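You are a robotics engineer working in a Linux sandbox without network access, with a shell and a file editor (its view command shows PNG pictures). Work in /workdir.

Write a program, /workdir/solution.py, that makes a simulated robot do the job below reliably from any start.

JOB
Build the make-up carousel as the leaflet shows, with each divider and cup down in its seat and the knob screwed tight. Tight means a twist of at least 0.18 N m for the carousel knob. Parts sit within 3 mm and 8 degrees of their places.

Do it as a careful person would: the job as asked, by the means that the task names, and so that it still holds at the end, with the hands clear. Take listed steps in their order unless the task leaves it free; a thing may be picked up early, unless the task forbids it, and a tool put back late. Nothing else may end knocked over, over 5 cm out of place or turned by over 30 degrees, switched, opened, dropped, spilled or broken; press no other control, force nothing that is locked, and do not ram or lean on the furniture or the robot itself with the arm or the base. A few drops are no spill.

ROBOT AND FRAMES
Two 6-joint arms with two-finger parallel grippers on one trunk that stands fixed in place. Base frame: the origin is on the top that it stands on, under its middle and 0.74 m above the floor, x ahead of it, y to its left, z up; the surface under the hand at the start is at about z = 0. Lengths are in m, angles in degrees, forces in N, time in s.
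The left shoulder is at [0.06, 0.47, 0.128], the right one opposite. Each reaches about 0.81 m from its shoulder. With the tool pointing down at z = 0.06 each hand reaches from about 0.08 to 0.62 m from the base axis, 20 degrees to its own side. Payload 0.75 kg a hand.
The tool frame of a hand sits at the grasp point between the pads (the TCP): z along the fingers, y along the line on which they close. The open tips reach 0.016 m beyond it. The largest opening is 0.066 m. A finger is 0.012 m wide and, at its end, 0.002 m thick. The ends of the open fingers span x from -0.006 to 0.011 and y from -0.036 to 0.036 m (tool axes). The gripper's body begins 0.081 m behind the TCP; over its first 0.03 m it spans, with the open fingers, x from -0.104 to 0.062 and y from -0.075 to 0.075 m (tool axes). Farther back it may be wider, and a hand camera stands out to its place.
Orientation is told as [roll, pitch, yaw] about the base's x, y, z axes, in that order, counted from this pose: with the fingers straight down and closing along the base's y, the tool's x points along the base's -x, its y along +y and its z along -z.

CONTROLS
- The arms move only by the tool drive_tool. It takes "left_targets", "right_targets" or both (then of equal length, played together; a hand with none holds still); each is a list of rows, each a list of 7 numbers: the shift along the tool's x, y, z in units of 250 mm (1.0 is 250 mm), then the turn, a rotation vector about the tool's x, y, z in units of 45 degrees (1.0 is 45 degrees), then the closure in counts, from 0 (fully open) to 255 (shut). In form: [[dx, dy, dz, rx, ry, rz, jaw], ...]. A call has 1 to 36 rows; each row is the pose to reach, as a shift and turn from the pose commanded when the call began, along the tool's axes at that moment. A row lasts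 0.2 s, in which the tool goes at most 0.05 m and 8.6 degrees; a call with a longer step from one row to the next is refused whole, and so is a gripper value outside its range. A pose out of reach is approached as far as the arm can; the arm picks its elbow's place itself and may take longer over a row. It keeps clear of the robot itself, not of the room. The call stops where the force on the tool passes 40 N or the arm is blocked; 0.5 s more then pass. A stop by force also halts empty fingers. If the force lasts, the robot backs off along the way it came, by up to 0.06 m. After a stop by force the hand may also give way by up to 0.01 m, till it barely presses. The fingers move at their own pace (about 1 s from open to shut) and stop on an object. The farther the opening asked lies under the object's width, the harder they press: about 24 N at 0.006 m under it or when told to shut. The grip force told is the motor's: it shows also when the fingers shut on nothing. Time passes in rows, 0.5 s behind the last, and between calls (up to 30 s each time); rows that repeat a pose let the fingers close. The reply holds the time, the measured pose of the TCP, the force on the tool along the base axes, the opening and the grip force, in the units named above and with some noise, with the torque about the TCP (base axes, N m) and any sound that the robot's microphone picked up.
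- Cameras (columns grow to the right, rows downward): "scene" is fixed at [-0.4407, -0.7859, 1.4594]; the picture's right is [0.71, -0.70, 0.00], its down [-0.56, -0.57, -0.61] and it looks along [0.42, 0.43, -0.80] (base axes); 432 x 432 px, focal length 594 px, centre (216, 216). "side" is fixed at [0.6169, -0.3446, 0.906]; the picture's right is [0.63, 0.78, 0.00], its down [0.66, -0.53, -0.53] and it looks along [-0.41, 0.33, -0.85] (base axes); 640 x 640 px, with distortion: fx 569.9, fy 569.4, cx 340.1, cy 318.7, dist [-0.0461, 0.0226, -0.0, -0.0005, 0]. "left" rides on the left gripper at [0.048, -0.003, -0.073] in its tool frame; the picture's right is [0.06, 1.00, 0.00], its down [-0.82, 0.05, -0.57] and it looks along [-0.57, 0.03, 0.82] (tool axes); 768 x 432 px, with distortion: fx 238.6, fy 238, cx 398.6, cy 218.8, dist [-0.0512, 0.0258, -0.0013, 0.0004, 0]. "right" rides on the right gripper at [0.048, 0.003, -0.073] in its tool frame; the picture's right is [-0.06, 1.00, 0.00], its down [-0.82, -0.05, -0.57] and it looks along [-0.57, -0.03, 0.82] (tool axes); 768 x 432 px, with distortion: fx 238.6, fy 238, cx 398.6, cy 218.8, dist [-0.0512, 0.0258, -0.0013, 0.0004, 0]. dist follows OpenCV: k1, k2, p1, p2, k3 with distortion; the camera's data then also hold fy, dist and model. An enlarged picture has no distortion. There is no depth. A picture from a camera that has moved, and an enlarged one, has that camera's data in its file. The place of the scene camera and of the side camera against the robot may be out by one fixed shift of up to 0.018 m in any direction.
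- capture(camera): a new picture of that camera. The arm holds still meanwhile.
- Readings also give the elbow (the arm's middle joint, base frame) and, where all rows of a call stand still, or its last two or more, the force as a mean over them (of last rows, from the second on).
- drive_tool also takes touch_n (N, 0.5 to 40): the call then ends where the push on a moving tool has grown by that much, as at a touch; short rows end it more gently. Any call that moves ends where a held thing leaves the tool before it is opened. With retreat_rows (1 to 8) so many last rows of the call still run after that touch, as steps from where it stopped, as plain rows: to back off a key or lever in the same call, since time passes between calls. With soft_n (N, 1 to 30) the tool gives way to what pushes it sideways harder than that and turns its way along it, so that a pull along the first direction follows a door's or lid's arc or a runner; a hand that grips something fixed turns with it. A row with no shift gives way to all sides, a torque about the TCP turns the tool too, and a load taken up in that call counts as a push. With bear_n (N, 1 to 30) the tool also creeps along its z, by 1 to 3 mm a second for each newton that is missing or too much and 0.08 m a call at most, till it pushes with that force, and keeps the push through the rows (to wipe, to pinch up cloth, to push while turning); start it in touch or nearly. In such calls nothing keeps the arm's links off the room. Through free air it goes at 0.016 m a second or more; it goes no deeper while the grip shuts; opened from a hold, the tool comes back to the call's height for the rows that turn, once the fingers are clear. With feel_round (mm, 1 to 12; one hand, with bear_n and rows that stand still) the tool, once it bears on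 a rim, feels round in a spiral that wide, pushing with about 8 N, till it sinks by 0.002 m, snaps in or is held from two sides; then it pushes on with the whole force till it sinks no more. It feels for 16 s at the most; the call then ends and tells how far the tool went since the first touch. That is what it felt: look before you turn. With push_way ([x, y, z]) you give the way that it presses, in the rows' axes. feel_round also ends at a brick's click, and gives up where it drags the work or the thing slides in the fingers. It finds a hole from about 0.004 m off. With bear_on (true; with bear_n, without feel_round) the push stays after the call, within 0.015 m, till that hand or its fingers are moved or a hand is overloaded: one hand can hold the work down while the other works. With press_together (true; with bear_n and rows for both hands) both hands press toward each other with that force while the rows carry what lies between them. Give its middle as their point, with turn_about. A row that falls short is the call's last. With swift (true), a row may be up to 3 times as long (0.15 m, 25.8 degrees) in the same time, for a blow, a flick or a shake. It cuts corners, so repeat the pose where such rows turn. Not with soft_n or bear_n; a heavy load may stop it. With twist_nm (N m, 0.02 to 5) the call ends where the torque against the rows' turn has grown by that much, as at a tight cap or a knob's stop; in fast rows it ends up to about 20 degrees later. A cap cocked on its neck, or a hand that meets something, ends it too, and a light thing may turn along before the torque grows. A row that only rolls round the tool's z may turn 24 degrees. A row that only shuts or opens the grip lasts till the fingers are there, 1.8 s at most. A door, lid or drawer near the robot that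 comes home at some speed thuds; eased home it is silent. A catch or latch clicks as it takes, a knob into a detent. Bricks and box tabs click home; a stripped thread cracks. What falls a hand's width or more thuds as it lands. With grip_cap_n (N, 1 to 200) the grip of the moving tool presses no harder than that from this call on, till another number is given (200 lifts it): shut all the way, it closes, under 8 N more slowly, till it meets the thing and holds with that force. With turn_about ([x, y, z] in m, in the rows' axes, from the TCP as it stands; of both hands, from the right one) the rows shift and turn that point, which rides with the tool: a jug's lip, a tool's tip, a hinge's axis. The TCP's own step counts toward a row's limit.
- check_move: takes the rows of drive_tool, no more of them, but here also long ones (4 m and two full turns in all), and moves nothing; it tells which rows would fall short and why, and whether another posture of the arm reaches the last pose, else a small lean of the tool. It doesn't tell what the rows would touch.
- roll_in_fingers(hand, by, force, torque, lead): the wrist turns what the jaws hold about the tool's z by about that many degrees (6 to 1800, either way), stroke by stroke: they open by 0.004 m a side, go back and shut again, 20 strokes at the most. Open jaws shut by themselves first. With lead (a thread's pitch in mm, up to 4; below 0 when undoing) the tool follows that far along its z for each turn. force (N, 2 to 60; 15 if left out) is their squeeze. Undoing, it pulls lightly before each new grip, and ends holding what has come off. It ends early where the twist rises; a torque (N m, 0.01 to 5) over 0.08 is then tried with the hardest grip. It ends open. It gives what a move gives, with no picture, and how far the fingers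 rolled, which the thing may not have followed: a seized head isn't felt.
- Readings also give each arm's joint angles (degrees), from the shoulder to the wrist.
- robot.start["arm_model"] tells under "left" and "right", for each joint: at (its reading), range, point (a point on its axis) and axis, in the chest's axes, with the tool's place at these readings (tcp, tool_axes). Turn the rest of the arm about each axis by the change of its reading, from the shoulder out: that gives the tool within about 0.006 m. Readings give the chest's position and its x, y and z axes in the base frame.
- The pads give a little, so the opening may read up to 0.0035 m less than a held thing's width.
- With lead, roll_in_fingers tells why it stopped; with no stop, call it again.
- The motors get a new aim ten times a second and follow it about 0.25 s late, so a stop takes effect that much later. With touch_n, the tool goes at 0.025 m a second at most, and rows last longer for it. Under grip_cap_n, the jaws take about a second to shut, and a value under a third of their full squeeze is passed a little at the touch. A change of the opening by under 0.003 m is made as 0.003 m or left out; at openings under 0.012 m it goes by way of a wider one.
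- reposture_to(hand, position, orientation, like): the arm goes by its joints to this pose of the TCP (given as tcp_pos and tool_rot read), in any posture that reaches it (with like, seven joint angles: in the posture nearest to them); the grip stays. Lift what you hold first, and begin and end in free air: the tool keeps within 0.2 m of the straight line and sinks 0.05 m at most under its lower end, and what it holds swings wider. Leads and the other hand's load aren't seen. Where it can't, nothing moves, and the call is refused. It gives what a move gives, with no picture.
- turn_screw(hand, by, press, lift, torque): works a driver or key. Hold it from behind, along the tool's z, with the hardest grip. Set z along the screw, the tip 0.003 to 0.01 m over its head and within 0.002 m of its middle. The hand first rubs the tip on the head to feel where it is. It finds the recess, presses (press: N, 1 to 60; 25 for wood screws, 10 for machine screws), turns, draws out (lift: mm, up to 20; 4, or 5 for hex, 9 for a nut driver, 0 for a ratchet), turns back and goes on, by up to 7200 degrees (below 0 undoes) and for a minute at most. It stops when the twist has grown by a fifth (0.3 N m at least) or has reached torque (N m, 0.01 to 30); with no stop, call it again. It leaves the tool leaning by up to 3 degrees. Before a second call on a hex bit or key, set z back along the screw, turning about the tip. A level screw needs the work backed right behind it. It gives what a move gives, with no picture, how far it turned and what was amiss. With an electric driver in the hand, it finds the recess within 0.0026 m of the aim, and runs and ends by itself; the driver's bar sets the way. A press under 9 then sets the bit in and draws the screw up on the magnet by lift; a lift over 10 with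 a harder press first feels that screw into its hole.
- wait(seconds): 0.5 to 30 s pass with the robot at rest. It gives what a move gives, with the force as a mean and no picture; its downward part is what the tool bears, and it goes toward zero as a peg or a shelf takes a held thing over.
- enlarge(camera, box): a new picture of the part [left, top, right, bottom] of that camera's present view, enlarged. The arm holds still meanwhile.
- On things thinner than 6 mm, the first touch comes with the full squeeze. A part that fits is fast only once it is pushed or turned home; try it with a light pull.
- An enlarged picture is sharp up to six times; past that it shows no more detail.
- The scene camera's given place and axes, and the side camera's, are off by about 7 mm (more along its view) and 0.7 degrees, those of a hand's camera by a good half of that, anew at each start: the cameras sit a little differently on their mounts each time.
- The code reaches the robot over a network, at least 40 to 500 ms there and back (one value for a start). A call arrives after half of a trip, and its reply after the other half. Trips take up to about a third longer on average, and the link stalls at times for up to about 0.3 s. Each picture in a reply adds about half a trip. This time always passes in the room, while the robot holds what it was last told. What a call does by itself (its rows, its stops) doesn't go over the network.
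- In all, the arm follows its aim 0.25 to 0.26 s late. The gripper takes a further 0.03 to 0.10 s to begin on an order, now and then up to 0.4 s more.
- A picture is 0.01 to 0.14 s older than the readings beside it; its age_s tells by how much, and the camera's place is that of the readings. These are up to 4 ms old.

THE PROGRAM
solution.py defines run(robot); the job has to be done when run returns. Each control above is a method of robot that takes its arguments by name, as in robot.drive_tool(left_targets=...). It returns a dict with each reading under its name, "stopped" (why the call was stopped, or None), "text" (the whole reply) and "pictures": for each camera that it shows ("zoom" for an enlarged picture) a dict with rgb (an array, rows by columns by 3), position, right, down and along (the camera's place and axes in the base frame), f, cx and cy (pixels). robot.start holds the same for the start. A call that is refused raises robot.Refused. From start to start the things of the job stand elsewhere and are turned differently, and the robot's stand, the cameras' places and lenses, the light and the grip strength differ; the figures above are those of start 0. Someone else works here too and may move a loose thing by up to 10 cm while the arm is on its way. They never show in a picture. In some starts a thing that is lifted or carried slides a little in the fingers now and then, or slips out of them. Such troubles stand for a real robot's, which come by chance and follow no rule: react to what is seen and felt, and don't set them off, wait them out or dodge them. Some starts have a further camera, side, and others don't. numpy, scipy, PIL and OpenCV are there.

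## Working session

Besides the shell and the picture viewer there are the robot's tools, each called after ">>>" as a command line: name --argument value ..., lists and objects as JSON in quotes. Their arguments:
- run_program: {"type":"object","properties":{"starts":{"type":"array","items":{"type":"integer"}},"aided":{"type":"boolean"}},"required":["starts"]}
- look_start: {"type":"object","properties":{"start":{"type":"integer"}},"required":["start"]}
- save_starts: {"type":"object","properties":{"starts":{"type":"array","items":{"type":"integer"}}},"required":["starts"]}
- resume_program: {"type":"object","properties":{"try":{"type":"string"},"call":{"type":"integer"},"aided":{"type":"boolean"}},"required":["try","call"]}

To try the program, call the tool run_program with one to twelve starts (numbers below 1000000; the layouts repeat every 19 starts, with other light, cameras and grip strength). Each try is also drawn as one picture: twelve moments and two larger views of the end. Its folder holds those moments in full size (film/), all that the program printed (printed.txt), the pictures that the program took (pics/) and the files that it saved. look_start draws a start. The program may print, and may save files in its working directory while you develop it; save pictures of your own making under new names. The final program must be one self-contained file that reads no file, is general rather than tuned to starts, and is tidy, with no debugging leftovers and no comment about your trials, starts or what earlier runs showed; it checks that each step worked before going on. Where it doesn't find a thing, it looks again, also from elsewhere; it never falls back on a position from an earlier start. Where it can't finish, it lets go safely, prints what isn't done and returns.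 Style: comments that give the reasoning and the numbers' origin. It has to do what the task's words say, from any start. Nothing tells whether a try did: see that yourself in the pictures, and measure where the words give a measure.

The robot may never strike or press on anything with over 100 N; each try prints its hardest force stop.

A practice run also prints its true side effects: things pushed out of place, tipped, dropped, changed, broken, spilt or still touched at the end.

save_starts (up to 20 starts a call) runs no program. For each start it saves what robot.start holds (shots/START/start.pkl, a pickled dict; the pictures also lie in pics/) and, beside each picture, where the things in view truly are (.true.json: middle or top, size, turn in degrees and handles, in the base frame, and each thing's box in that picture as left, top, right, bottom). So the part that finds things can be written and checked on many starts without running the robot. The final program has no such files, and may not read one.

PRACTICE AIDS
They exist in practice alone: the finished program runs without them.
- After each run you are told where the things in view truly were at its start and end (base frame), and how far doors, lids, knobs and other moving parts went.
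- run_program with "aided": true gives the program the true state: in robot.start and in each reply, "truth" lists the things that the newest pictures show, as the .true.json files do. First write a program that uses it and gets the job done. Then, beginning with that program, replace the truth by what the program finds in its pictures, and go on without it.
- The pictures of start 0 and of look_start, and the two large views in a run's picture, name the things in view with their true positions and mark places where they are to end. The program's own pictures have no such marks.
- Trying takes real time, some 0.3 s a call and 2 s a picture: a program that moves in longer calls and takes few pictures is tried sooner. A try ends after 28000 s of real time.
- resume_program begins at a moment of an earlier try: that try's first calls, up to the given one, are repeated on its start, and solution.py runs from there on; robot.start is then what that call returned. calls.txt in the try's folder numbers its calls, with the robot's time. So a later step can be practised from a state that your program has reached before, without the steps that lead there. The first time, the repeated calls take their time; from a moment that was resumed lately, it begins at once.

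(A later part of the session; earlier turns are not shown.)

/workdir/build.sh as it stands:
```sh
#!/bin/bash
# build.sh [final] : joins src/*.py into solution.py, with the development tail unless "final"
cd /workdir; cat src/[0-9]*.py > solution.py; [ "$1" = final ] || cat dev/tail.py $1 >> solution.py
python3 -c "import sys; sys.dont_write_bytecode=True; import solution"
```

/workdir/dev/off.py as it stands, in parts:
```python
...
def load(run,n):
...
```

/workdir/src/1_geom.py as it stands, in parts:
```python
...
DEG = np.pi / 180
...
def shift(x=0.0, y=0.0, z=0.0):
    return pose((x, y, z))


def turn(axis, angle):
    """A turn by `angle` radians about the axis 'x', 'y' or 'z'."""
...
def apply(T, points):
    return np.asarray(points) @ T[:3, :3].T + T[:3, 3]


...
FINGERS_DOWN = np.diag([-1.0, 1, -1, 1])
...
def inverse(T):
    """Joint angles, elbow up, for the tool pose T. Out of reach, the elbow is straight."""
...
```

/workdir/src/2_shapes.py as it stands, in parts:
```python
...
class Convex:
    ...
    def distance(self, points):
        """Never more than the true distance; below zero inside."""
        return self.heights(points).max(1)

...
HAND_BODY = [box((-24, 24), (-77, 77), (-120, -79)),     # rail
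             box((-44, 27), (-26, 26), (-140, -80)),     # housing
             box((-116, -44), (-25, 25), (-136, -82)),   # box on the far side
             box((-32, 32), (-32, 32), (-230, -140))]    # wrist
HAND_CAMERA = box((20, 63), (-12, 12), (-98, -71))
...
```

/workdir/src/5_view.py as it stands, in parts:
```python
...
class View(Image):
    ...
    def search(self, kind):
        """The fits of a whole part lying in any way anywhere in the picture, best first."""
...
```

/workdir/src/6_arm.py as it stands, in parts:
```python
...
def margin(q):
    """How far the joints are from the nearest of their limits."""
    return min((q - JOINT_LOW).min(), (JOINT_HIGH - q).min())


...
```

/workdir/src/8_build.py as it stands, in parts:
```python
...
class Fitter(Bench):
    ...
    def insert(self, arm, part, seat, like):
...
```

```bash
cd /workdir; cat src/9_run.py dev/tail.py dev/ed.py dev/off.py dev/mk.py dev/sum.sh dev/sv.py
```

```text
# ---------------------------------------------------------------------------
# The leaflet's steps
# ---------------------------------------------------------------------------

PITCH = 1.0           # the knob sinks by this much in a turn
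THREAD = 6.0          # and by this much from where it first rests on the stud
STROKE = 150 * DEG    # the wrist rolls this far either way
TIGHT = 0.24          # N m: a third over the job's 0.18; the pads begin to slip at about 0.35


class Job(Fitter):
    def __init__(self, robot):
        super().__init__(robot)

        def on_post(z):
            return [Seat(self.turntable, shift(z=z), STUD_TIP - z, POST_END - z)]

        quarters = symmetries(self.turntable.shape)
        self.steps = [
            ('ring', [Seat(self.foot, shift(z=16), 35, 35)]),
            ('turntable', [Seat(self.foot, shift(z=25), 26, 26)]),
            ('sleeve', on_post(30)),
            ('divider', [Seat(self.turntable, T @ shift(49.3, 0, FLOOR), 27, 11) for T in quarters]),
            ('cup tray', on_post(64)),
            ('sleeve', on_post(84)),
            ('cup', [Seat(self.tray, T @ shift(SEAT, SEAT, FLOOR), 10, 10) for T in quarters]),
            ('dish', on_post(118)),
            ('knob', [Seat(self.dish, shift(z=16 + THREAD), 6, 6)])]

    def present(self, slots):
        """The post bars the way to the far slots, so a free one is turned toward the dividers."""
        divider = next(part for part in self.kit['divider'] if part.seat is None)
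        for _ in range(3):
            centre = self.turntable.place()[:3, 3]
            toward = self.nearer(divider.middle()).heading(centre) + np.pi
            angle = min(((toward - bearing(slot.place()[:3, 3] - centre) + np.pi) % (2 * np.pi) - np.pi
                         for slot in slots), key=abs)
            if abs(angle) < 52 * DEG:
                return
            self.spin(np.clip(angle + np.sign(angle) * 45 * DEG, -90 * DEG, 90 * DEG))

    def steady(self, arm):
        """Pinches the outer end of a divider, so that the turntable can't turn with the knob."""
        sweep = [apply(self.knob.place() @ like @ grip_pose('knob', 0), body.corners + offset)
                 for like in symmetries(self.knob.shape) for body, offset in hand_bodies(OPEN)]
        points, options = np.vstack([arm.obstacles(other_hand=False)] + sweep), []
        for divider, tilt in itertools.product(self.kit['divider'], range(30, 80, 10)):
            for like in symmetries(divider.shape):
                hold = like @ shift(-20, 0, 29) @ turn('y', -tilt * DEG) @ FINGERS_DOWN @ shift(z=-TIP)
                T = divider.place() @ hold
                options.append((self.ease(arm, [T, T @ shift(z=-BACK)], points, 16), divider, hold))
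        ease, divider, hold = max(options, key=lambda option: option[0])
        if ease < 0:
            raise Trouble('no divider is within reach to hold the turntable by')
        self.approach(arm, divider, hold, [self.turntable])
        self.shut_on(arm, divider)

    def over_knob(self, arm, roll):
        """The posture that grips the knob, as upright as the reach allows."""
        _, height, past = GRIPS['knob']
        head = apply(self.knob.place(), [0, 0, height])
        for tilt in np.arange(0, 20, 0.25) * DEG:
            q = arm.solve(shift(*head) @ arm.attitude(head, 0, tilt) @ shift(z=past - TIP))
            if q[2] > 13 * DEG:
                break
        return np.r_[q[:5], roll]

    def stroke(self, arm, start, angle, step, twist):
        """Grips the knob and turns it, following the thread down. True if the twist stops it."""
        arm.follow([self.over_knob(arm, start)])
        self.turntable.loosen(spread(0.5, 0.1, 0.2, 2))
        self.knob.loosen(spread(0.3, 1, 0.3, 0))
        self.observe(arm, [self.dish, self.knob])
        arm.settle(arm.pose_at(self.over_knob(arm, start)), 0.5)
        self.shut_on(arm, self.knob)
        way = [arm.aim() @ turn('z', a) @ shift(z=PITCH * a / (2 * np.pi))
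               for a in np.arange(step, angle, step)]
        stopped = not arm.follow([arm.solve(T) for T in way], twist_nm=twist)
        arm.open_to(GRIPS['knob'][0] + SPARE)
        return stopped

    def fasten(self):
        """Runs the knob down in long strokes, then tightens it in slow ones, which stop exactly."""
        arm = self.nearer(self.knob.middle())
        self.park(arm)
        self.steady(self.other(arm))
        picks = [self.best_pick(arm, self.knob, grip_pose('knob', tilt * DEG)) for tilt in (5, 20)]
        hold = max(picks, key=lambda pick: pick[0])[1]
        self.approach(arm, self.knob, hold, [self.dish])
        arm.follow([self.over_knob(arm, 0)])
        for _ in range(14):
            if (self.stroke(arm, -STROKE, 2 * STROKE, 4.3 * DEG, 0.1)
                    and self.knob.seat.miss(self.knob)[0][2] < 1.8 - THREAD):
                break
        else:
            raise Trouble('the knob does not run down its thread')
        if not any(self.stroke(arm, 0, 32 * DEG, DEG, twist) for twist in (TIGHT, TIGHT, 0.2)):
            raise Trouble('the knob does not get tight')
        arm.go(self.knob.place() @ hold)
        self.let_go()

    def let_go(self):
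        """Opens the empty hands and draws them back along their fingers."""
        for arm in sorted(self.scene.arms, key=lambda arm: -arm.tool.place()[2, 3]):
            if arm.held is None and arm.tool.place()[2, 3] < 220:
                arm.open_to(min(OPEN, max(arm.gap + SPARE * (arm.jaw == 255), 16)))
                arm.go(arm.aim() @ shift(z=-BACK))

    def recover(self):
        for arm in self.scene.arms:
            if arm.held and arm.grips(arm.held):
                raise RuntimeError('holding')
            if arm.held:
                arm.held.lose()
                arm.held = None
        self.let_go()

    def persist(self, step, *arguments):
        for left in range(4, -1, -1):
            try:
                return step(*arguments)
            except Trouble:
                if not left:
                    raise
                self.recover()

    def fill(self, kind, seats):
        free = [seat for seat in seats if seat.part is None]
        if kind == 'divider':
            self.present(free)
        self.mount(kind, free)

    def build(self):
        for kind, seats in self.steps:
            for _ in seats:
                self.persist(self.fill, kind, seats)
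        self.persist(self.fasten)
        for arm in self.scene.arms:
            self.park(arm)


def run(robot):
    job = Job(robot)
    job.park(job.right)
    job.calibrate(job.left, job.turntable)
    job.park(job.left)
    job.calibrate(job.right, job.tray)
    job.survey()
    job.build()

# ======================= development only =======================
import pickle as _pk, os as _os, time as _time, sys as _sys
np.set_printoptions(precision=2, suppress=True, linewidth=200)
_S = dict(n=0, view=None, notes=[], t0=_time.process_time())
def _log(*a):
    with open('dev.log', 'a') as f: print(*a, file=f)
def _flush():
    v = _S['view']
    if v is None: return
    im = v.raw[:, :, ::-1].copy()
    for shape, T, col, txt, S in _S['notes']:
        if len(S):
            U = v.project(apply(T, S[:, 0]))
            for u in U: cv2.circle(im, tuple(np.round(np.clip(u, -999, 1999) * 16).astype(int)), 12, col, -1, cv2.LINE_AA, 4)
            cv2.putText(im, txt, tuple(np.clip(U.min(0), 12, 700).astype(int).tolist()), 0, 0.45, col, 1, cv2.LINE_AA)
    cv2.putText(im, f"{_S['n']} {v.arm.side}", (3, 425), 0, 0.6, (255, 255, 255), 2)
    _os.makedirs('v', exist_ok=True); cv2.imwrite(f"v/{_S['n']:03d}.jpg", im, [1, 88]); _S['view'] = None
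def _wrap(cls, name):
    def deco(f):
        orig = getattr(cls, name); setattr(cls, name, lambda *a, **k: f(orig, *a, **k))
    return deco
@_wrap(View, '__init__')
def _(o, self, arm, picture):
    _flush(); o(self, arm, picture); self.raw = picture['rgb']; _S.update(n=_S['n'] + 1, view=self, notes=[]); _S['scene'] = arm.scene
    if 'calls' in _S: _snap(f"{_S['n']:03d}")
    _log(f"-- view {_S['n']} {arm.side} f={self.f:.0f} call {_S.get('calls')} cpu {_time.process_time() - _S['t0']:.0f}")
@_wrap(View, 'match')
def _(o, self, part, expected, cov):
    score, T = o(self, part, expected, cov)
    if score is not None:
        S = self.visible(part.shape, T, part)
        _S['notes'].append((part.shape, T, (0, 255, 0) if score >= GOOD_FIT else (0, 0, 255), f'{part.kind} {score:.2f}', S))
        _log(f'   match {part.kind} {score:.2f} n={len(S)} d', to_vector(inv(expected) @ T) / spread(1, 1, 1, 1), 'sd', np.sqrt(np.diag(cov)) / spread(1, 1, 1, 1))
    return score, T
@_wrap(View, 'search')
def _(o, self, kind):
    r = o(self, kind); shape = SHAPES[kind]; done = []
    for k, (sc, T) in enumerate(r):
        W = self.camera.place() @ T; m = apply(W, shape.middle)
        if sc < (0.5 if k else 0.4) or any(norm(m - d) < 12 for d in done): continue
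        done.append(m)
        _S['notes'].append((shape, T, (255, 255, 0) if sc >= GOOD_FIT + .05 else (255, 0, 255), f'{kind}? {sc:.2f}', self.visible(shape, T)))
        _log(f'   search {kind} {sc:.2f}', m.round(), f'lean {lean(W) / DEG:.0f} cov {self.coverage(shape, T):.2f} col {self.colour_share(shape, T):.2f}')
    return r
@_wrap(Part, 'lose')
def _(o, self):
    _log('   LOSE', self.kind, self.middle().round()); o(self)
@_wrap(Scene, 'update')
def _(o, self, camera, part, *a, **k):
    r = o(self, camera, part, *a, **k)
    if not r: _log('   SURPRISE', part.kind)
    return r
import io as _io, zlib as _zl
def _dumps(obj):
    class P(_pk.Pickler):
        def persistent_id(s, o):
            if isinstance(o, Shape): return ('shape', next(k for k, v in SHAPES.items() if v is o))
            if o is _S.get('robot'): return ('robot', 0)
            if isinstance(o, type) and globals().get(o.__name__) is o and o.__module__ == Shape.__module__: return ('class', o.__name__)
            if isinstance(o, np.ndarray) and o.ndim == 3 and o.dtype == np.uint8: return ('none', 0)
    b = _io.BytesIO(); P(b).dump(obj); return _zl.compress(b.getvalue(), 1)
def _loads(data, robot=None):
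    class U(_pk.Unpickler):
        def persistent_load(s, p): return {'shape': lambda: SHAPES[p[1]], 'robot': lambda: robot, 'class': lambda: globals()[p[1]], 'none': lambda: None}[p[0]]()
    return U(_io.BytesIO(_zl.decompress(data))).load()
def _snap(name):
    _os.makedirs('s', exist_ok=True); open(f's/{name}.pkl', 'wb').write(_dumps((_S['calls'], _S['bench'])))
@_wrap(Bench, '__init__')
def _(o, self, robot):
    _S['bench'] = self; _S['robot'] = robot; o(self, robot)
def _things(r):
    t = r.get('truth') or []
    if isinstance(t, dict): t = t.get('things') or [x for v in t.values() for x in (v.get('things', []) if isinstance(v, dict) else v if isinstance(v, list) else [])]
    if 'truth' in r and 'shown' not in _S: _S['shown'] = 1; _log('TRUTH', str(r['truth'])[:300])
    return [x for x in t if isinstance(x, dict) and 'centre' in x]
class _Rec:
    def __init__(s, robot): s.r = robot; s.start = robot.start; s.Refused = robot.Refused; s.f = open('rec.txt', 'w'); s.t = open('truth.txt', 'w'); _S['calls'] = 0
    def __getattr__(s, name):
        def call(**k):
            r = getattr(s.r, name)(**k); _S['calls'] += 1; _S['last'] = r
            if name != 'enlarge': print(repr((_S['calls'], name, {x: v for x, v in k.items() if 'targets' not in x}, {x: v for x, v in r.items() if x not in ('pictures', 'text', 'truth') and 'chest' not in x and 'elbow' not in x})), file=s.f, flush=True)
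            for t in _things(r):
                key = (t['name'], tuple(t['centre']), t.get('tilt'), t.get('yaw'))
                if key not in _S.setdefault('seen', set()):
                    _S['seen'].add(key); print(_S['calls'], t['name'], (1000 * np.array(t['centre'])).round().astype(int).tolist(), 'tilt', t.get('tilt'), 'yaw', t.get('yaw'), file=s.t, flush=True)
            if r.get('stopped'): _log('   STOPPED', _S['calls'], r['stopped'])
            odd = [x for x in r if x not in s.start and x not in ('stopped', 'text', 'pictures', 'truth') and 'mean' not in x and 'joints allow' not in x and 'cy of its own' not in x]
            if odd: _log('   NOTE', _S['calls'], {x: r[x] for x in odd})
            return r
        return call
def _state():
    sc = _S.get('scene')
    if not sc: return
    for a in sc.arms: _log(a.side, 'off', a.joints.offsets / DEG, 'mount', to_vector(inv(a.mount) @ a.camera.T) / spread(1, 1, 1, 1), 'sd', np.sqrt(np.diag(sc.covariance)[a.camera.slots])[:3], 'base', to_vector(inv(a.shoulder) @ a.base.T) / spread(1, 1, 1, 1))
    for p in sc.parts: _log('PART', p.kind, *(() if p.T is None else (p.middle(), f'lean {lean(p.place()) / DEG:.1f} yaw {bearing(p.place()[:, 0]) / DEG:.0f}')))
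def _resume(robot):
    """The snapshot, among those embedded as _SNAPS, whose arms stand as robot.start says."""
    import base64
    options = [_loads(base64.b64decode(d), robot) for d in _SNAPS]
    calls, job = min(options, key=lambda o: sum(norm(a.q - inverse(inv(a.shoulder) @ read_pose(robot.start, a.side))) for a in o[1].scene.arms))
    _S.update(calls=calls, bench=job, robot=robot, scene=job.scene)
    for a in job.scene.arms: a.read(robot.start)
    return job
_run = run
def run(robot):
    import traceback
    open('dev.log', 'w').close()
    try: _run(_Rec(robot))
    except Exception: _log(traceback.format_exc())
    finally: _flush(); _state(); _log(f"cpu {_time.process_time() - _S['t0']:.0f}")
def _rel():
    c = _S.get('ins')
    if not c: return ''
    part, seat, like = c
    return f"miss {to_vector(inv(seat.place()) @ part.place() @ inv(like)) / spread(1, 1, 1, 1)}" if part.T is not None else ''
@_wrap(Arm, 'follow')
def _(o, self, path, *a, **k):
    try: return o(self, path, *a, **k)
    finally:
        e = self.tool.place()[:3, 3] - self.pose_at(path[-1])[:3, 3]
        _log(f"   move {_S['calls']} {self.side} n={len(path)} at {self.tool.place()[:3, 3].round(1)} err {e} F {self.reply[self.side + '_force']} gap {self.gap:.1f}", _rel() if self.held else '')
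@_wrap(Arm, 'open_to')
def _(o, self, gap):
    o(self, gap); _log(f"   jaw {_S['calls']} {self.side} {gap:.1f} -> {self.gap:.1f} grip {self.reply[self.side + '_gripper_force']}")
@_wrap(Fitter, 'insert')
def _(o, self, arm, part, seat, like):
    _S['ins'] = part, seat, like; _log('== insert', part.kind, 'in hand', to_vector(part.T @ _S['hold']) / spread(1, 1, 1, 1)); return o(self, arm, part, seat, like)
@_wrap(Fitter, 'check')
def _(o, self, *a):
    r = o(self, *a); _log('   CHECK', r, _rel()); return r
@_wrap(Fitter, 'fetch')
def _(o, self, arm, part, hold, *a):
    _S['ins'] = None; _S['hold'] = hold; T = part.place() @ hold
    _log('== fetch', part.kind, arm.side, part.middle().round(), f'tilt {180 - lean(hold) / DEG:.0f} q', (arm.solve(T) / DEG).round()); return o(self, arm, part, hold, *a)
@_wrap(Fitter, 'mount')
def _(o, self, kind, *a):
    _snap(f"m{_S['calls']}"); _log('== mount', kind, 'call', _S['calls']); return o(self, kind, *a)
@_wrap(Fitter, 'spin')
def _(o, self, a):
    _S['ins'] = None; _snap(f"m{_S['calls']}"); _log('== spin', round(a / DEG), 'call', _S['calls']); return o(self, a)
@_wrap(Job, 'build')
def _(o, self):
    o(self); _snap(f"m{_S['calls']}"); _log('== built call', _S['calls'])
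@_wrap(Job, 'stroke')
def _(o, self, arm, *a):
    r = o(self, arm, *a); _log('== stroke', _S['calls'], r, a[-1], f'q {(arm.q / DEG).round()}', self.knob.seat.miss(self.knob)[0]); return r
@_wrap(Job, 'fasten')
def _(o, self):
    _S['ins'] = None; _snap(f"m{_S['calls']}"); _log('== fasten call', _S['calls']); return o(self)
@_wrap(Trouble, '__init__')
def _(o, self, *a): _log('!! TROUBLE', *a); o(self, *a)
@_wrap(Arm, 'drive')
def _(o, self, aims, **k):
    q0 = self.q; qa = [inverse(inv(self.shoulder) @ T) for T in [self.command] + aims]; r = o(self, aims, **k)
    with open('arm.txt', 'a') as f:
        print(repr((_S['calls'], self.side, self.reply['time'], self.held and self.held.kind, (q0 / DEG).round(3).tolist(), (np.array(qa) / DEG).round(3).tolist(), (self.q / DEG).round(3).tolist(), self.reply[self.side + '_force'], self.reply[self.side + '_moment'])), file=f)
    return r
def edit(p,*pairs):
    p='/workdir/'+p; s=open(p).read()
    for a,b in pairs:
        if isinstance(a,tuple):
            i=s.index(a[0]); j=s.index(a[1],i) if a[1] else len(s); s=s[:i]+b+s[j:]
        else:
            assert a in s,(p,a); s=s.replace(a,b)
    open(p,'w').write(s)
# offline access to the views of a run:  bench, view = load('012/5', 21)
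import sys,json,cv2,numpy as np
sys.dont_write_bytecode=True; sys.path.insert(0,'/workdir'); import solution as S
from solution import *
S._log=lambda *a:None; S._flush=lambda:None
def load(run,n):
    import re
    d=f'/workdir/runs/{run.replace("/","_start")}'
    calls,bench=S._loads(open(f'{d}/s/{n:03d}.pkl','rb').read())
    side=re.search(rf'-- view {n} (\w+)',open(d+'/dev.log').read())[1]
    import glob; f=sorted(glob.glob(d+'/pics/*_zoom.png'),key=lambda f:int(f.split('/')[-1].split('_')[0]))[n-1-open(d+'/dev.log').read().count('-- view ')]
    pic=json.load(open(f[:-3]+'json')); pic['rgb']=cv2.imread(f)[:,:,::-1].copy()
    return bench,View(getattr(bench,side),pic)
# mk.py OUT.py BODY.py RUN/START:CALL ... : an extra dev file with embedded snapshots
import sys,base64
s=open(sys.argv[2]).read()+'\n_SNAPS = [\n'
for a in sys.argv[3:]:
    r,c=a.split(':'); s+=repr(base64.b64encode(open(f'/workdir/runs/{r.replace("/","_start")}/s/m{c}.pkl','rb').read()).decode())+',\n'
open(sys.argv[1],'w').write(s+']\n')
#!/bin/bash
# sum.sh RUN/START : condensed log
f=/workdir/runs/${1/\//_start}/dev.log
grep -E "^==|TROUBLE|LOSE|SURPRISE|STOPPED|NOTE|Error|^cpu|${2:-xxxx}" $f | cut -c1-${3:-140}
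# sv.py COLS W run:n run:n ... : sheet of overlays
import sys,cv2,glob
sys.path.insert(0,'/workdir/dev'); from sheet import sheet
ims=[]
for a in sys.argv[3:]:
    r,ns=a.split(':')
    for n in ns.split(','): ims.append(cv2.imread(f'/workdir/runs/{r.replace("/","_start")}/v/{int(n):03d}.jpg'))
sheet(ims,int(sys.argv[1]),int(sys.argv[2]))
```

```bash
cd /workdir; ./build.sh; cat dev/x_body.py; cat dev/t25.py; python3 - <<'E'
import pickle
d=pickle.load(open('runs/029_start0/body.pkl','rb')); print(type(d), len(d)); print(d[:3] if isinstance(d,list) else list(d.items())[:3])
E
dev/sum.sh 020/20 | head -20; grep -n "gap" runs/020_start20/dev.log | head -20
```

```text
def _run(robot):
    job = Job(robot); arm = job.right; job.park(arm); out = []
    for head in 20, 100:
      for z in 25, 70, 130, 200:
        for tilt in -20, 0, 25:
          for roll in 0, 45, 90, 135, 170:
            rs = np.arange(260, 50, -6)
            Ts = [shift(60, -470, 0) @ turn('z', head * DEG) @ shift(r, 0, z) @ turn('y', -tilt * DEG) @ FINGERS_DOWN @ turn('z', roll * DEG) for r in rs]
            rows = [(to_vector(inv(arm.command) @ T) / np.repeat([250, 45 * DEG], 3)).tolist() + [0] for T in Ts]
            try: r = robot.r.check_move(right_targets=rows)
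            except robot.Refused as e: r = {'text': str(e)}
            out.append((head, z, tilt, roll, r['text']))
    _pk.dump(out, open('body.pkl', 'wb')); print(out[0], out[7])
import sys,re,numpy as np
log=open(f'/workdir/runs/{sys.argv[1].replace("/","_start")}/dev.log').read()
if 'Traceback' in log: print(log[log.index('Traceback'):][:1500])
for t in log.split('== try')[1:]:
    t=t.split('== end')[0]; o=[]
    for seg in re.split(r'== \w+',t):
        E=[np.array(m.split(),float) for m in re.findall(r'err \[(.*?)\]',seg)]; F=[eval(m)[2] for m in re.findall(r'F (\[.*?\])',seg)]
        o.append(' '.join('%.1f/%.0f'%(np.hypot(*e[:2]),e[2]) for e in E)+' F%.0f'%max(F))
    print(' | '.join(o))
<class 'list'> 120
[(20, 25, -20, 0, "right hand would fall short: row 25, 26, 27, 28, 29, 30, 31, 32, 33, 34, 35 (row 25: the arm would meet the robot's body; short by 0.004 m and 0.0 degrees; no clear posture reaches the last pose from here)"), (20, 25, -20, 45, "right hand would fall short: row 21, 22, 23, 24, 25, 26, 27, 28, 29, 30, 31, 32, 33, 34, 35 (row 21: the arm would meet the robot's body; short by 0.004 m and 0.0 degrees; no clear posture reaches the last pose from here)"), (20, 25, -20, 90, "right hand would fall short: row 19, 20, 21, 22, 23, 24, 25, 26, 27, 28, 29, 30, 31, 32, 33, 34, 35 (row 19: the arm would meet the robot's body; short by 0.003 m and 0.0 degrees; no clear posture reaches the last pose from here)")]
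== mount ring call 71
== fetch ring left [258. 191.  10.] tilt 20 q [-48.  23. 105. -15.  54. 125.]
   SURPRISE ring
   STOPPED 97 stopped in row 6 (left hand): the held thing left the tool; the commanded pose is now the measured one
   NOTE 97 {'stopped in row 6 (left hand)': 'the held thing left the tool; the commanded pose is now the measured one'}
!! TROUBLE the left arm stopped: stopped in row 6 (left hand): the held thing left the tool; the commanded pose is now the measured one
    raise RuntimeError('holding')
RuntimeError: holding
cpu 28
1:   move 1 right n=27 at [ 299.  -339.7  260.7] err [-1.  -1.3  0.7] F [4.4, 4.5, 5.2] gap 65.9 
2:   move 2 left n=25 at [274.3 327.8 299. ] err [-0.08  0.47  1.07] F [4.5, -2.5, 4.6] gap 65.9 
5:   move 4 left n=9 at [356.3 364.  246.2] err [-0.83 -1.13 -2.86] F [-4.8, 2.7, -2.6] gap 65.9 
8:   move 7 left n=35 at [303.4 317.3 234.3] err [-0.72 -1.16  1.54] F [4.1, -4.4, 2.4] gap 65.9 
11:   move 10 left n=61 at [364.  403.8 241.9] err [-0.23  0.62 -3.42] F [-5.6, -0.1, -3.7] gap 65.9 
14:   move 12 left n=17 at [296.  460.9 203.4] err [-0.92 -0.6   0.59] F [4.6, 2.0, 2.2] gap 65.9 
17:   move 16 left n=78 at [365.3 328.5 248.4] err [ 0.97  0.56 -0.71] F [-3.7, 2.0, -3.6] gap 65.9 
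20:   move 18 left n=27 at [234.6 381.9 194.4] err [ 0.12 -0.28  4.35] F [0.9, -2.1, 3.8] gap 65.9 
23:   move 22 left n=72 at [395.4 443.9 228.7] err [ 1.39  0.17 -4.08] F [-5.2, -0.8, -3.7] gap 65.9 
26:   move 25 left n=49 at [300.9 338.9 261.2] err [0.85 0.54 1.22] F [4.4, -1.4, 2.7] gap 65.9 
27:   move 26 right n=5 at [ 273.6 -329.9  296.4] err [-1.63 -2.96 -2.39] F [0.4, -0.3, -5.1] gap 65.9 
30:   move 28 right n=17 at [ 375.  -220.6  247.1] err [-0.89  2.1  -2.69] F [-6.4, -4.9, -5.0] gap 65.9 
33:   move 30 right n=31 at [ 318.3 -196.3  235.3] err [0.06 3.15 1.6 ] F [5.1, 6.5, 3.5] gap 65.9 
36:   move 33 right n=57 at [ 397.1 -262.   243.3] err [-1.24  0.12 -2.78] F [-6.1, -2.5, -3.9] gap 65.9 
39:   move 35 right n=20 at [ 352.2 -338.4  205.7] err [ 0.6  -0.13  1.76] F [5.5, 0.4, 2.6] gap 65.9 
42:   move 39 right n=72 at [ 375.9 -191.2  249.5] err [ 0.13  0.5  -0.29] F [-6.7, -5.3, -5.0] gap 65.9 
45:   move 41 right n=33 at [ 269.5 -282.1  195.1] err [ 0.68 -0.21  3.89] F [2.8, 3.6, 3.0] gap 65.9 
48:   move 44 right n=63 at [ 439.4 -291.6  230.4] err [-0.02  0.52 -3.33] F [-7.7, -2.3, -4.2] gap 65.9 
51:   move 47 right n=45 at [ 178.2 -355.4  221.3] err [ 0.02 -0.33  2.49] F [2.8, 3.0, 2.4] gap 65.9 
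55:   move 49 right n=17 at [ 144.5 -163.9  214.9] err [ 0.8  -1.3  -3.86] F [-1.7, -5.8, -3.0] gap 65.9 
```

```bash
cd /workdir; grep -A22 "== fetch ring" runs/020_start20/dev.log | cut -c1-200; grep -E "^\((9[2-7])," runs/020_start20/rec.txt | cut -c1-420
cat > dev/t26.py <<'E'
import sys,re,pickle; sys.path.insert(0,'/workdir/dev'); from off import *
d=pickle.load(open('/workdir/runs/029_start0/body.pkl','rb')); rs=np.arange(260,50,-6)
axis=np.array([(60,-470,z) for z in range(0,129,16)],float)
for R,C,O in (100,85,0),(100,82,60),(98,80,70):
  diffs=[]
  for head,z,tilt,roll,text in d:
    m=re.search(r"row (\d+): the arm would meet",text)
    true=rs[int(m[1])-1] if m else None
    mine=None
    for r in rs:
        T=shift(60,-470,0)@turn('z',head*DEG)@shift(r,0,z)@turn('y',-tilt*DEG)@FINGERS_DOWN@turn('z',roll*DEG)
        p=apply(inv(T),axis)
        c=min(HAND_BODY[0].distance(p).min()-R,HAND_CAMERA.distance(p).min()-C,min(b.distance(p).min() for b in HAND_BODY[1:])-O)
        if c<1.5 or margin(inverse(inv(shift(60,-470,128))@T))<1.5*DEG: mine=r;break
    if head==20 and z<100: diffs.append(f'{z}/{tilt}/{roll}:{true}->{mine}')
    elif true and (mine or 0)<true: diffs.append(f'BAD {head}/{z}/{tilt}/{roll}:{true}->{mine}')
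  print(R,C,O,' '.join(diffs))
E
python3 dev/t26.py
```

```text
== fetch ring left [258. 191.  10.] tilt 20 q [-48.  23. 105. -15.  54. 125.]
   jaw 72 left 54.0 -> 54.0 grip 0.0
   move 75 left n=86 at [270.7 192.4  68.5] err [ 0.29 -1.83 -0.79] F [-0.2, 0.5, 2.6] gap 54.0 
-- view 28 left f=1050 call 76 cpu 27
   match ring 0.88 n=167 d [ 1.22 -0.06  0.47  1.59 -6.79  0.07] sd [0.72 0.74 1.03 0.82 1.02 0.43]
   SURPRISE ring
   move 77 left n=1 at [269.4 194.2  60.8] err [-0.63  0.01 -0.73] F [-1.6, 1.5, 0.3] gap 54.0 
   move 78 left n=1 at [269.3 193.6  52.5] err [-0.22 -0.51 -1.16] F [-4.6, 4.9, -0.9] gap 54.0 
   move 79 left n=1 at [269.9 194.2  46.5] err [0.82 0.25 0.59] F [-4.3, 3.3, 0.2] gap 54.0 
-- view 29 left f=983 call 80 cpu 28
   match ring 0.89 n=168 d [ 0.05 -0.23  0.09  0.03 -0.15 -0.  ] sd [0.67 0.5  0.9  0.52 0.51 0.43]
   move 81 left n=1 at [268.5 193.5  43.8] err [ 0.37 -0.15  0.48] F [1.1, -1.4, 2.4] gap 54.0 
   move 82 left n=1 at [268.4 193.1  41.1] err [ 1.17 -0.42  0.34] F [0.4, 0.1, 2.4] gap 54.0 
   move 83 left n=1 at [266.  193.6  38.3] err [-0.33  0.33  0.15] F [1.5, -0.4, 2.6] gap 54.0 
   move 84 left n=1 at [266.  193.2  35.7] err [0.54 0.14 0.12] F [0.6, -0.7, 3.6] gap 54.0 
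   move 85 left n=1 at [263.6 192.8  32.2] err [-0.93  0.01 -0.82] F [-0.7, 1.1, 2.7] gap 54.0 
   move 86 left n=1 at [264.1 192.3  30.3] err [ 0.45 -0.27 -0.06] F [0.4, 0.4, 2.7] gap 54.0 
   move 87 left n=1 at [262.8 191.9  27.9] err [ 0.08 -0.4   0.12] F [1.4, -1.3, 2.9] gap 54.0 
   move 88 left n=1 at [261.4 192.1  25.7] err [-0.36  0.01  0.49] F [0.6, 0.1, 3.1] gap 54.0 
-- view 30 left f=914 call 89 cpu 28
   match ring 0.87 n=166 d [ 0.27  0.3  -0.03  0.01 -0.05 -0.  ] sd [0.57 0.46 0.61 0.42 0.42 0.43]
   move 90 left n=1 at [260.6 193.   23.9] err [-1.    0.96 -1.38] F [0.5, 0.6, 2.5] gap 54.0 
   move 91 left n=1 at [260.5 193.1  23.9] err [-1.1   1.06 -1.38] F [-2.9, 3.3, 0.2] gap 54.0 
(92, 'drive_tool', {}, {'stopped': None, 'time': 299.3, 'left_tcp_pos': [0.2638, 0.1877, 0.0241], 'left_tool_rot': [3.0, -18.9, -163.8], 'left_force': [-3.4, 4.6, 0.9], 'left_moment': [-0.1, -0.12, 0.04], 'left_finger_gap': 0.054, 'left_gripper_force': 0.1, 'left_joint angles': [44.1, 14.7, 0.0, 114.6, 20.9, 59.3, -131.4], 'right_tcp_pos': [0.303, -0.3368, 0.2595], 'right_tool_rot': [0.6, -11.2, 31.1], 'right_force':
(93, 'drive_tool', {}, {'stopped': None, 'time': 300.1, 'left_tcp_pos': [0.2641, 0.1871, 0.0249], 'left_tool_rot': [2.9, -19.0, -163.7], 'left_force': [-5.0, 4.3, 0.3], 'left_moment': [-0.13, -0.12, 0.11], 'left_finger_gap': 0.054, 'left_gripper_force': 0.1, 'left_joint angles': [44.1, 14.7, 0.0, 114.5, 20.8, 59.6, -131.3], 'right_tcp_pos': [0.303, -0.3368, 0.2595], 'right_tool_rot': [0.6, -11.2, 31.1], 'right_force'
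(94, 'drive_tool', {}, {'stopped': None, 'time': 300.8, 'left_tcp_pos': [0.264, 0.1869, 0.0249], 'left_tool_rot': [3.0, -19.0, -164.0], 'left_force': [-4.0, 5.3, 0.6], 'left_moment': [0.0, 0.04, 0.03], 'left_finger_gap': 0.054, 'left_gripper_force': 0.1, 'left_joint angles': [44.1, 14.7, 0.0, 114.4, 20.8, 59.6, -131.4], 'right_tcp_pos': [0.303, -0.3368, 0.2595], 'right_tool_rot': [0.6, -11.2, 31.1], 'right_force': [-
(95, 'drive_tool', {}, {'stopped': None, 'time': 301.6, 'left_tcp_pos': [0.2651, 0.1863, 0.0257], 'left_tool_rot': [3.1, -18.9, -164.1], 'left_force': [-4.1, 4.0, 0.3], 'left_moment': [-0.08, -0.1, 0.12], 'left_finger_gap': 0.054, 'left_gripper_force': 0.0, 'left_joint angles': [44.1, 14.8, 0.0, 114.1, 20.8, 59.7, -131.4], 'right_tcp_pos': [0.303, -0.3368, 0.2595], 'right_tool_rot': [0.6, -11.2, 31.1], 'right_force':
(96, 'drive_tool', {}, {'stopped': None, 'time': 303.2, 'left_tcp_pos': [0.2654, 0.1865, 0.0254], 'left_tool_rot': [2.8, -18.6, -163.9], 'left_force': [-2.6, 3.2, 0.7], 'left_mean force': [-2.89, 3.19, 1.51], 'left_moment': [0.03, 0.12, -0.06], 'left_finger_gap': 0.0397, 'left_gripper_force': 30.5, 'left_joint angles': [44.2, 14.8, 0.0, 114.1, 20.4, 59.6, -130.9], 'right_tcp_pos': [0.303, -0.3368, 0.2595], 'right_too
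(97, 'drive_tool', {}, {'stopped': 'stopped in row 6 (left hand): the held thing left the tool; the commanded pose is now the measured one', 'time': 305.6, 'left_tcp_pos': [0.2644, 0.1875, 0.0704], 'left_tool_rot': [2.9, -18.7, -164.1], 'left_force': [0.1, -0.6, 0.0], 'left_mean force': [0.14, -0.77, -4.38], 'left_moment': [-0.02, 0.09, 0.06], 'left_finger_gap': 0.0, 'left_gripper_force': 25.0, 'left_joint angles': [
100 85 0 25/-20/0:116->140 25/-20/45:140->170 25/-20/90:152->170 25/-20/135:146->170 25/-20/170:116->260 25/0/0:128->146 25/0/45:164->176 25/0/90:170->176 25/0/135:170->176 25/0/170:146->260 25/25/0:200->212 25/25/45:194->242 25/25/90:218->242 25/25/135:218->242 25/25/170:254->260 70/-20/0:122->140 70/-20/45:140->170 70/-20/90:146->170 70/-20/135:140->170 70/-20/170:116->260 70/0/0:116->146 70/0/45:140->176 70/0/90:158->176 70/0/135:146->176 70/0/170:122->260 70/25/0:134->188 70/25/45:170->218 70/25/90:176->218 70/25/135:176->218 70/25/170:188->260 BAD 20/130/-20/45:62->56 BAD 20/130/-20/90:62->56 BAD 20/130/-20/135:62->56 BAD 100/130/-20/45:68->56 BAD 100/130/-20/90:62->56 BAD 100/130/-20/135:62->56
100 82 60 25/-20/0:116->140 25/-20/45:140->170 25/-20/90:152->170 25/-20/135:146->170 25/-20/170:116->260 25/0/0:128->146 25/0/45:164->176 25/0/90:170->176 25/0/135:170->176 25/0/170:146->260 25/25/0:200->206 25/25/45:194->242 25/25/90:218->242 25/25/135:218->242 25/25/170:254->260 70/-20/0:122->140 70/-20/45:140->170 70/-20/90:146->170 70/-20/135:140->170 70/-20/170:116->260 70/0/0:116->146 70/0/45:140->176 70/0/90:158->176 70/0/135:146->176 70/0/170:122->260 70/25/0:134->188 70/25/45:170->218 70/25/90:176->218 70/25/135:176->218 70/25/170:188->260 BAD 20/130/-20/45:62->56 BAD 20/130/-20/90:62->56 BAD 20/130/-20/135:62->56 BAD 100/130/-20/45:68->56 BAD 100/130/-20/90:62->56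 BAD 100/130/-20/135:62->56
98 80 70 25/-20/0:116->134 25/-20/45:140->164 25/-20/90:152->164 25/-20/135:146->164 25/-20/170:116->260 25/0/0:128->140 25/0/45:164->170 25/0/90:170->176 25/0/135:170->170 25/0/170:146->260 25/25/0:200->200 25/25/45:194->236 25/25/90:218->242 25/25/135:218->236 25/25/170:254->260 70/-20/0:122->134 70/-20/45:140->170 70/-20/90:146->170 70/-20/135:140->170 70/-20/170:116->260 70/0/0:116->140 70/0/45:140->170 70/0/90:158->176 70/0/135:146->170 70/0/170:122->260 70/25/0:134->182 70/25/45:170->218 70/25/90:176->218 70/25/135:176->218 70/25/170:188->260 BAD 20/130/-20/0:56->None BAD 20/130/-20/45:62->None BAD 20/130/-20/90:62->None BAD 20/130/-20/135:62->None BAD 100/130/-20/0:56->None BAD 100/130/-20/45:68->None BAD 100/130/-20/90:62->None BAD 100/130/-20/135:62->None
```

```bash
cd /workdir; cat > dev/t26.py <<'E'
import sys,re,pickle; sys.path.insert(0,'/workdir/dev'); from off import *
from scipy.optimize import differential_evolution as de
d=pickle.load(open('/workdir/runs/029_start0/body.pkl','rb')); rs=np.arange(260,50,-6)
Ts=[];lab=[];key=[]
for head,z,tilt,roll,text in d:
    if head!=20 or z>130: continue
    m=re.search(r"row (\d+): the arm would meet",text); m2=re.search(r"fall short: row (\d+)",text)
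    k=int(m2[1])-1 if m2 else len(rs)
    for i in range(max(0,k-8),min(len(rs),k+(1 if m else 0))):
        T=shift(rs[i],0,z)@turn('y',-tilt*DEG)@FINGERS_DOWN@turn('z',roll*DEG)
        if margin(inverse(shift(z=-128)@T))<0 and i>=k: continue
        Ts.append(T); lab.append(i>=k); key.append((z,tilt,roll,rs[i]))
Ts=np.array(Ts);lab=np.array(lab); print(len(lab),lab.sum())
def dist(P,top):
    W=np.einsum('nij,pj->npi',Ts[:,:3,:3],P)+Ts[:,None,:3,3]
    return np.hypot(np.hypot(W[...,0],W[...,1]),np.maximum(W[...,2]-top,0)).min(1)
def model(p):
    a,zr,R,cx,cz,C,top,xr=p
    return np.minimum(dist(np.array([(xr,y,zr) for y in np.linspace(-a,a,5)]),top)-R,dist(np.array([(cx,0,cz)]),top)-C)
def cost(p):
    m=model(p); return 8*np.maximum(m[lab]+1,0).sum()+np.maximum(-m[~lab],0).sum()
r=de(cost,[(30,90),(-140,-60),(80,150),(20,80),(-120,-40),(50,130),(60,200),(-20,20)],seed=1,maxiter=150,tol=1e-3); print(r.x,r.fun)
m=model(r.x); print([(k,round(v)) for k,v,l in zip(key,m,lab) if (l and v>0) or (not l and v<-8)])
E
python3 dev/t26.py 2>&1 | sed 's/np.int64//g' | cut -c1-1500
```

```text
385 34
[  36.41  -60.67  150.     75.   -117.47   93.87   60.     -2.94] 1270.5981674694872
[((25, -20, 170, (122)), -10), ((25, 0, 0, (134)), -11), ((25, 0, 90, (176)), -8), ((25, 25, 90, (218)), 9), ((25, 25, 135, (218)), 19), ((70, -20, 0, (122)), 10), ((70, -20, 45, (140)), 10), ((70, -20, 90, (146)), 5), ((70, -20, 135, (140)), 7), ((70, 25, 0, (146)), -10), ((70, 25, 0, (140)), -16), ((70, 25, 90, (188)), -11), ((70, 25, 90, (182)), -17), ((130, -20, 45, (62)), 0), ((130, 0, 170, (56)), -9), ((130, 25, 0, (86)), -9), ((130, 25, 0, (80)), -11), ((130, 25, 0, (74)), -14), ((130, 25, 0, (68)), -16), ((130, 25, 45, (122)), -10), ((130, 25, 45, (116)), -13), ((130, 25, 45, (110)), -16),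 ((130, 25, 45, (104)), -19), ((130, 25, 45, (98)), -21), ((130, 25, 45, (92)), -23), ((130, 25, 90, (140)), -13), ((130, 25, 90, (134)), -17), ((130, 25, 90, (128)), -20), ((130, 25, 90, (122)), -23), ((130, 25, 90, (116)), -26), ((130, 25, 90, (110)), -29), ((130, 25, 90, (104)), -31), ((130, 25, 90, (98)), -34), ((130, 25, 135, (128)), -11), ((130, 25, 135, (122)), -14), ((130, 25, 135, (116)), -17), ((130, 25, 135, (110)), -20), ((130, 25, 135, (104)), -23), ((130, 25, 135, (98)), -25), ((130, 25, 135, (92)), -27)]
```

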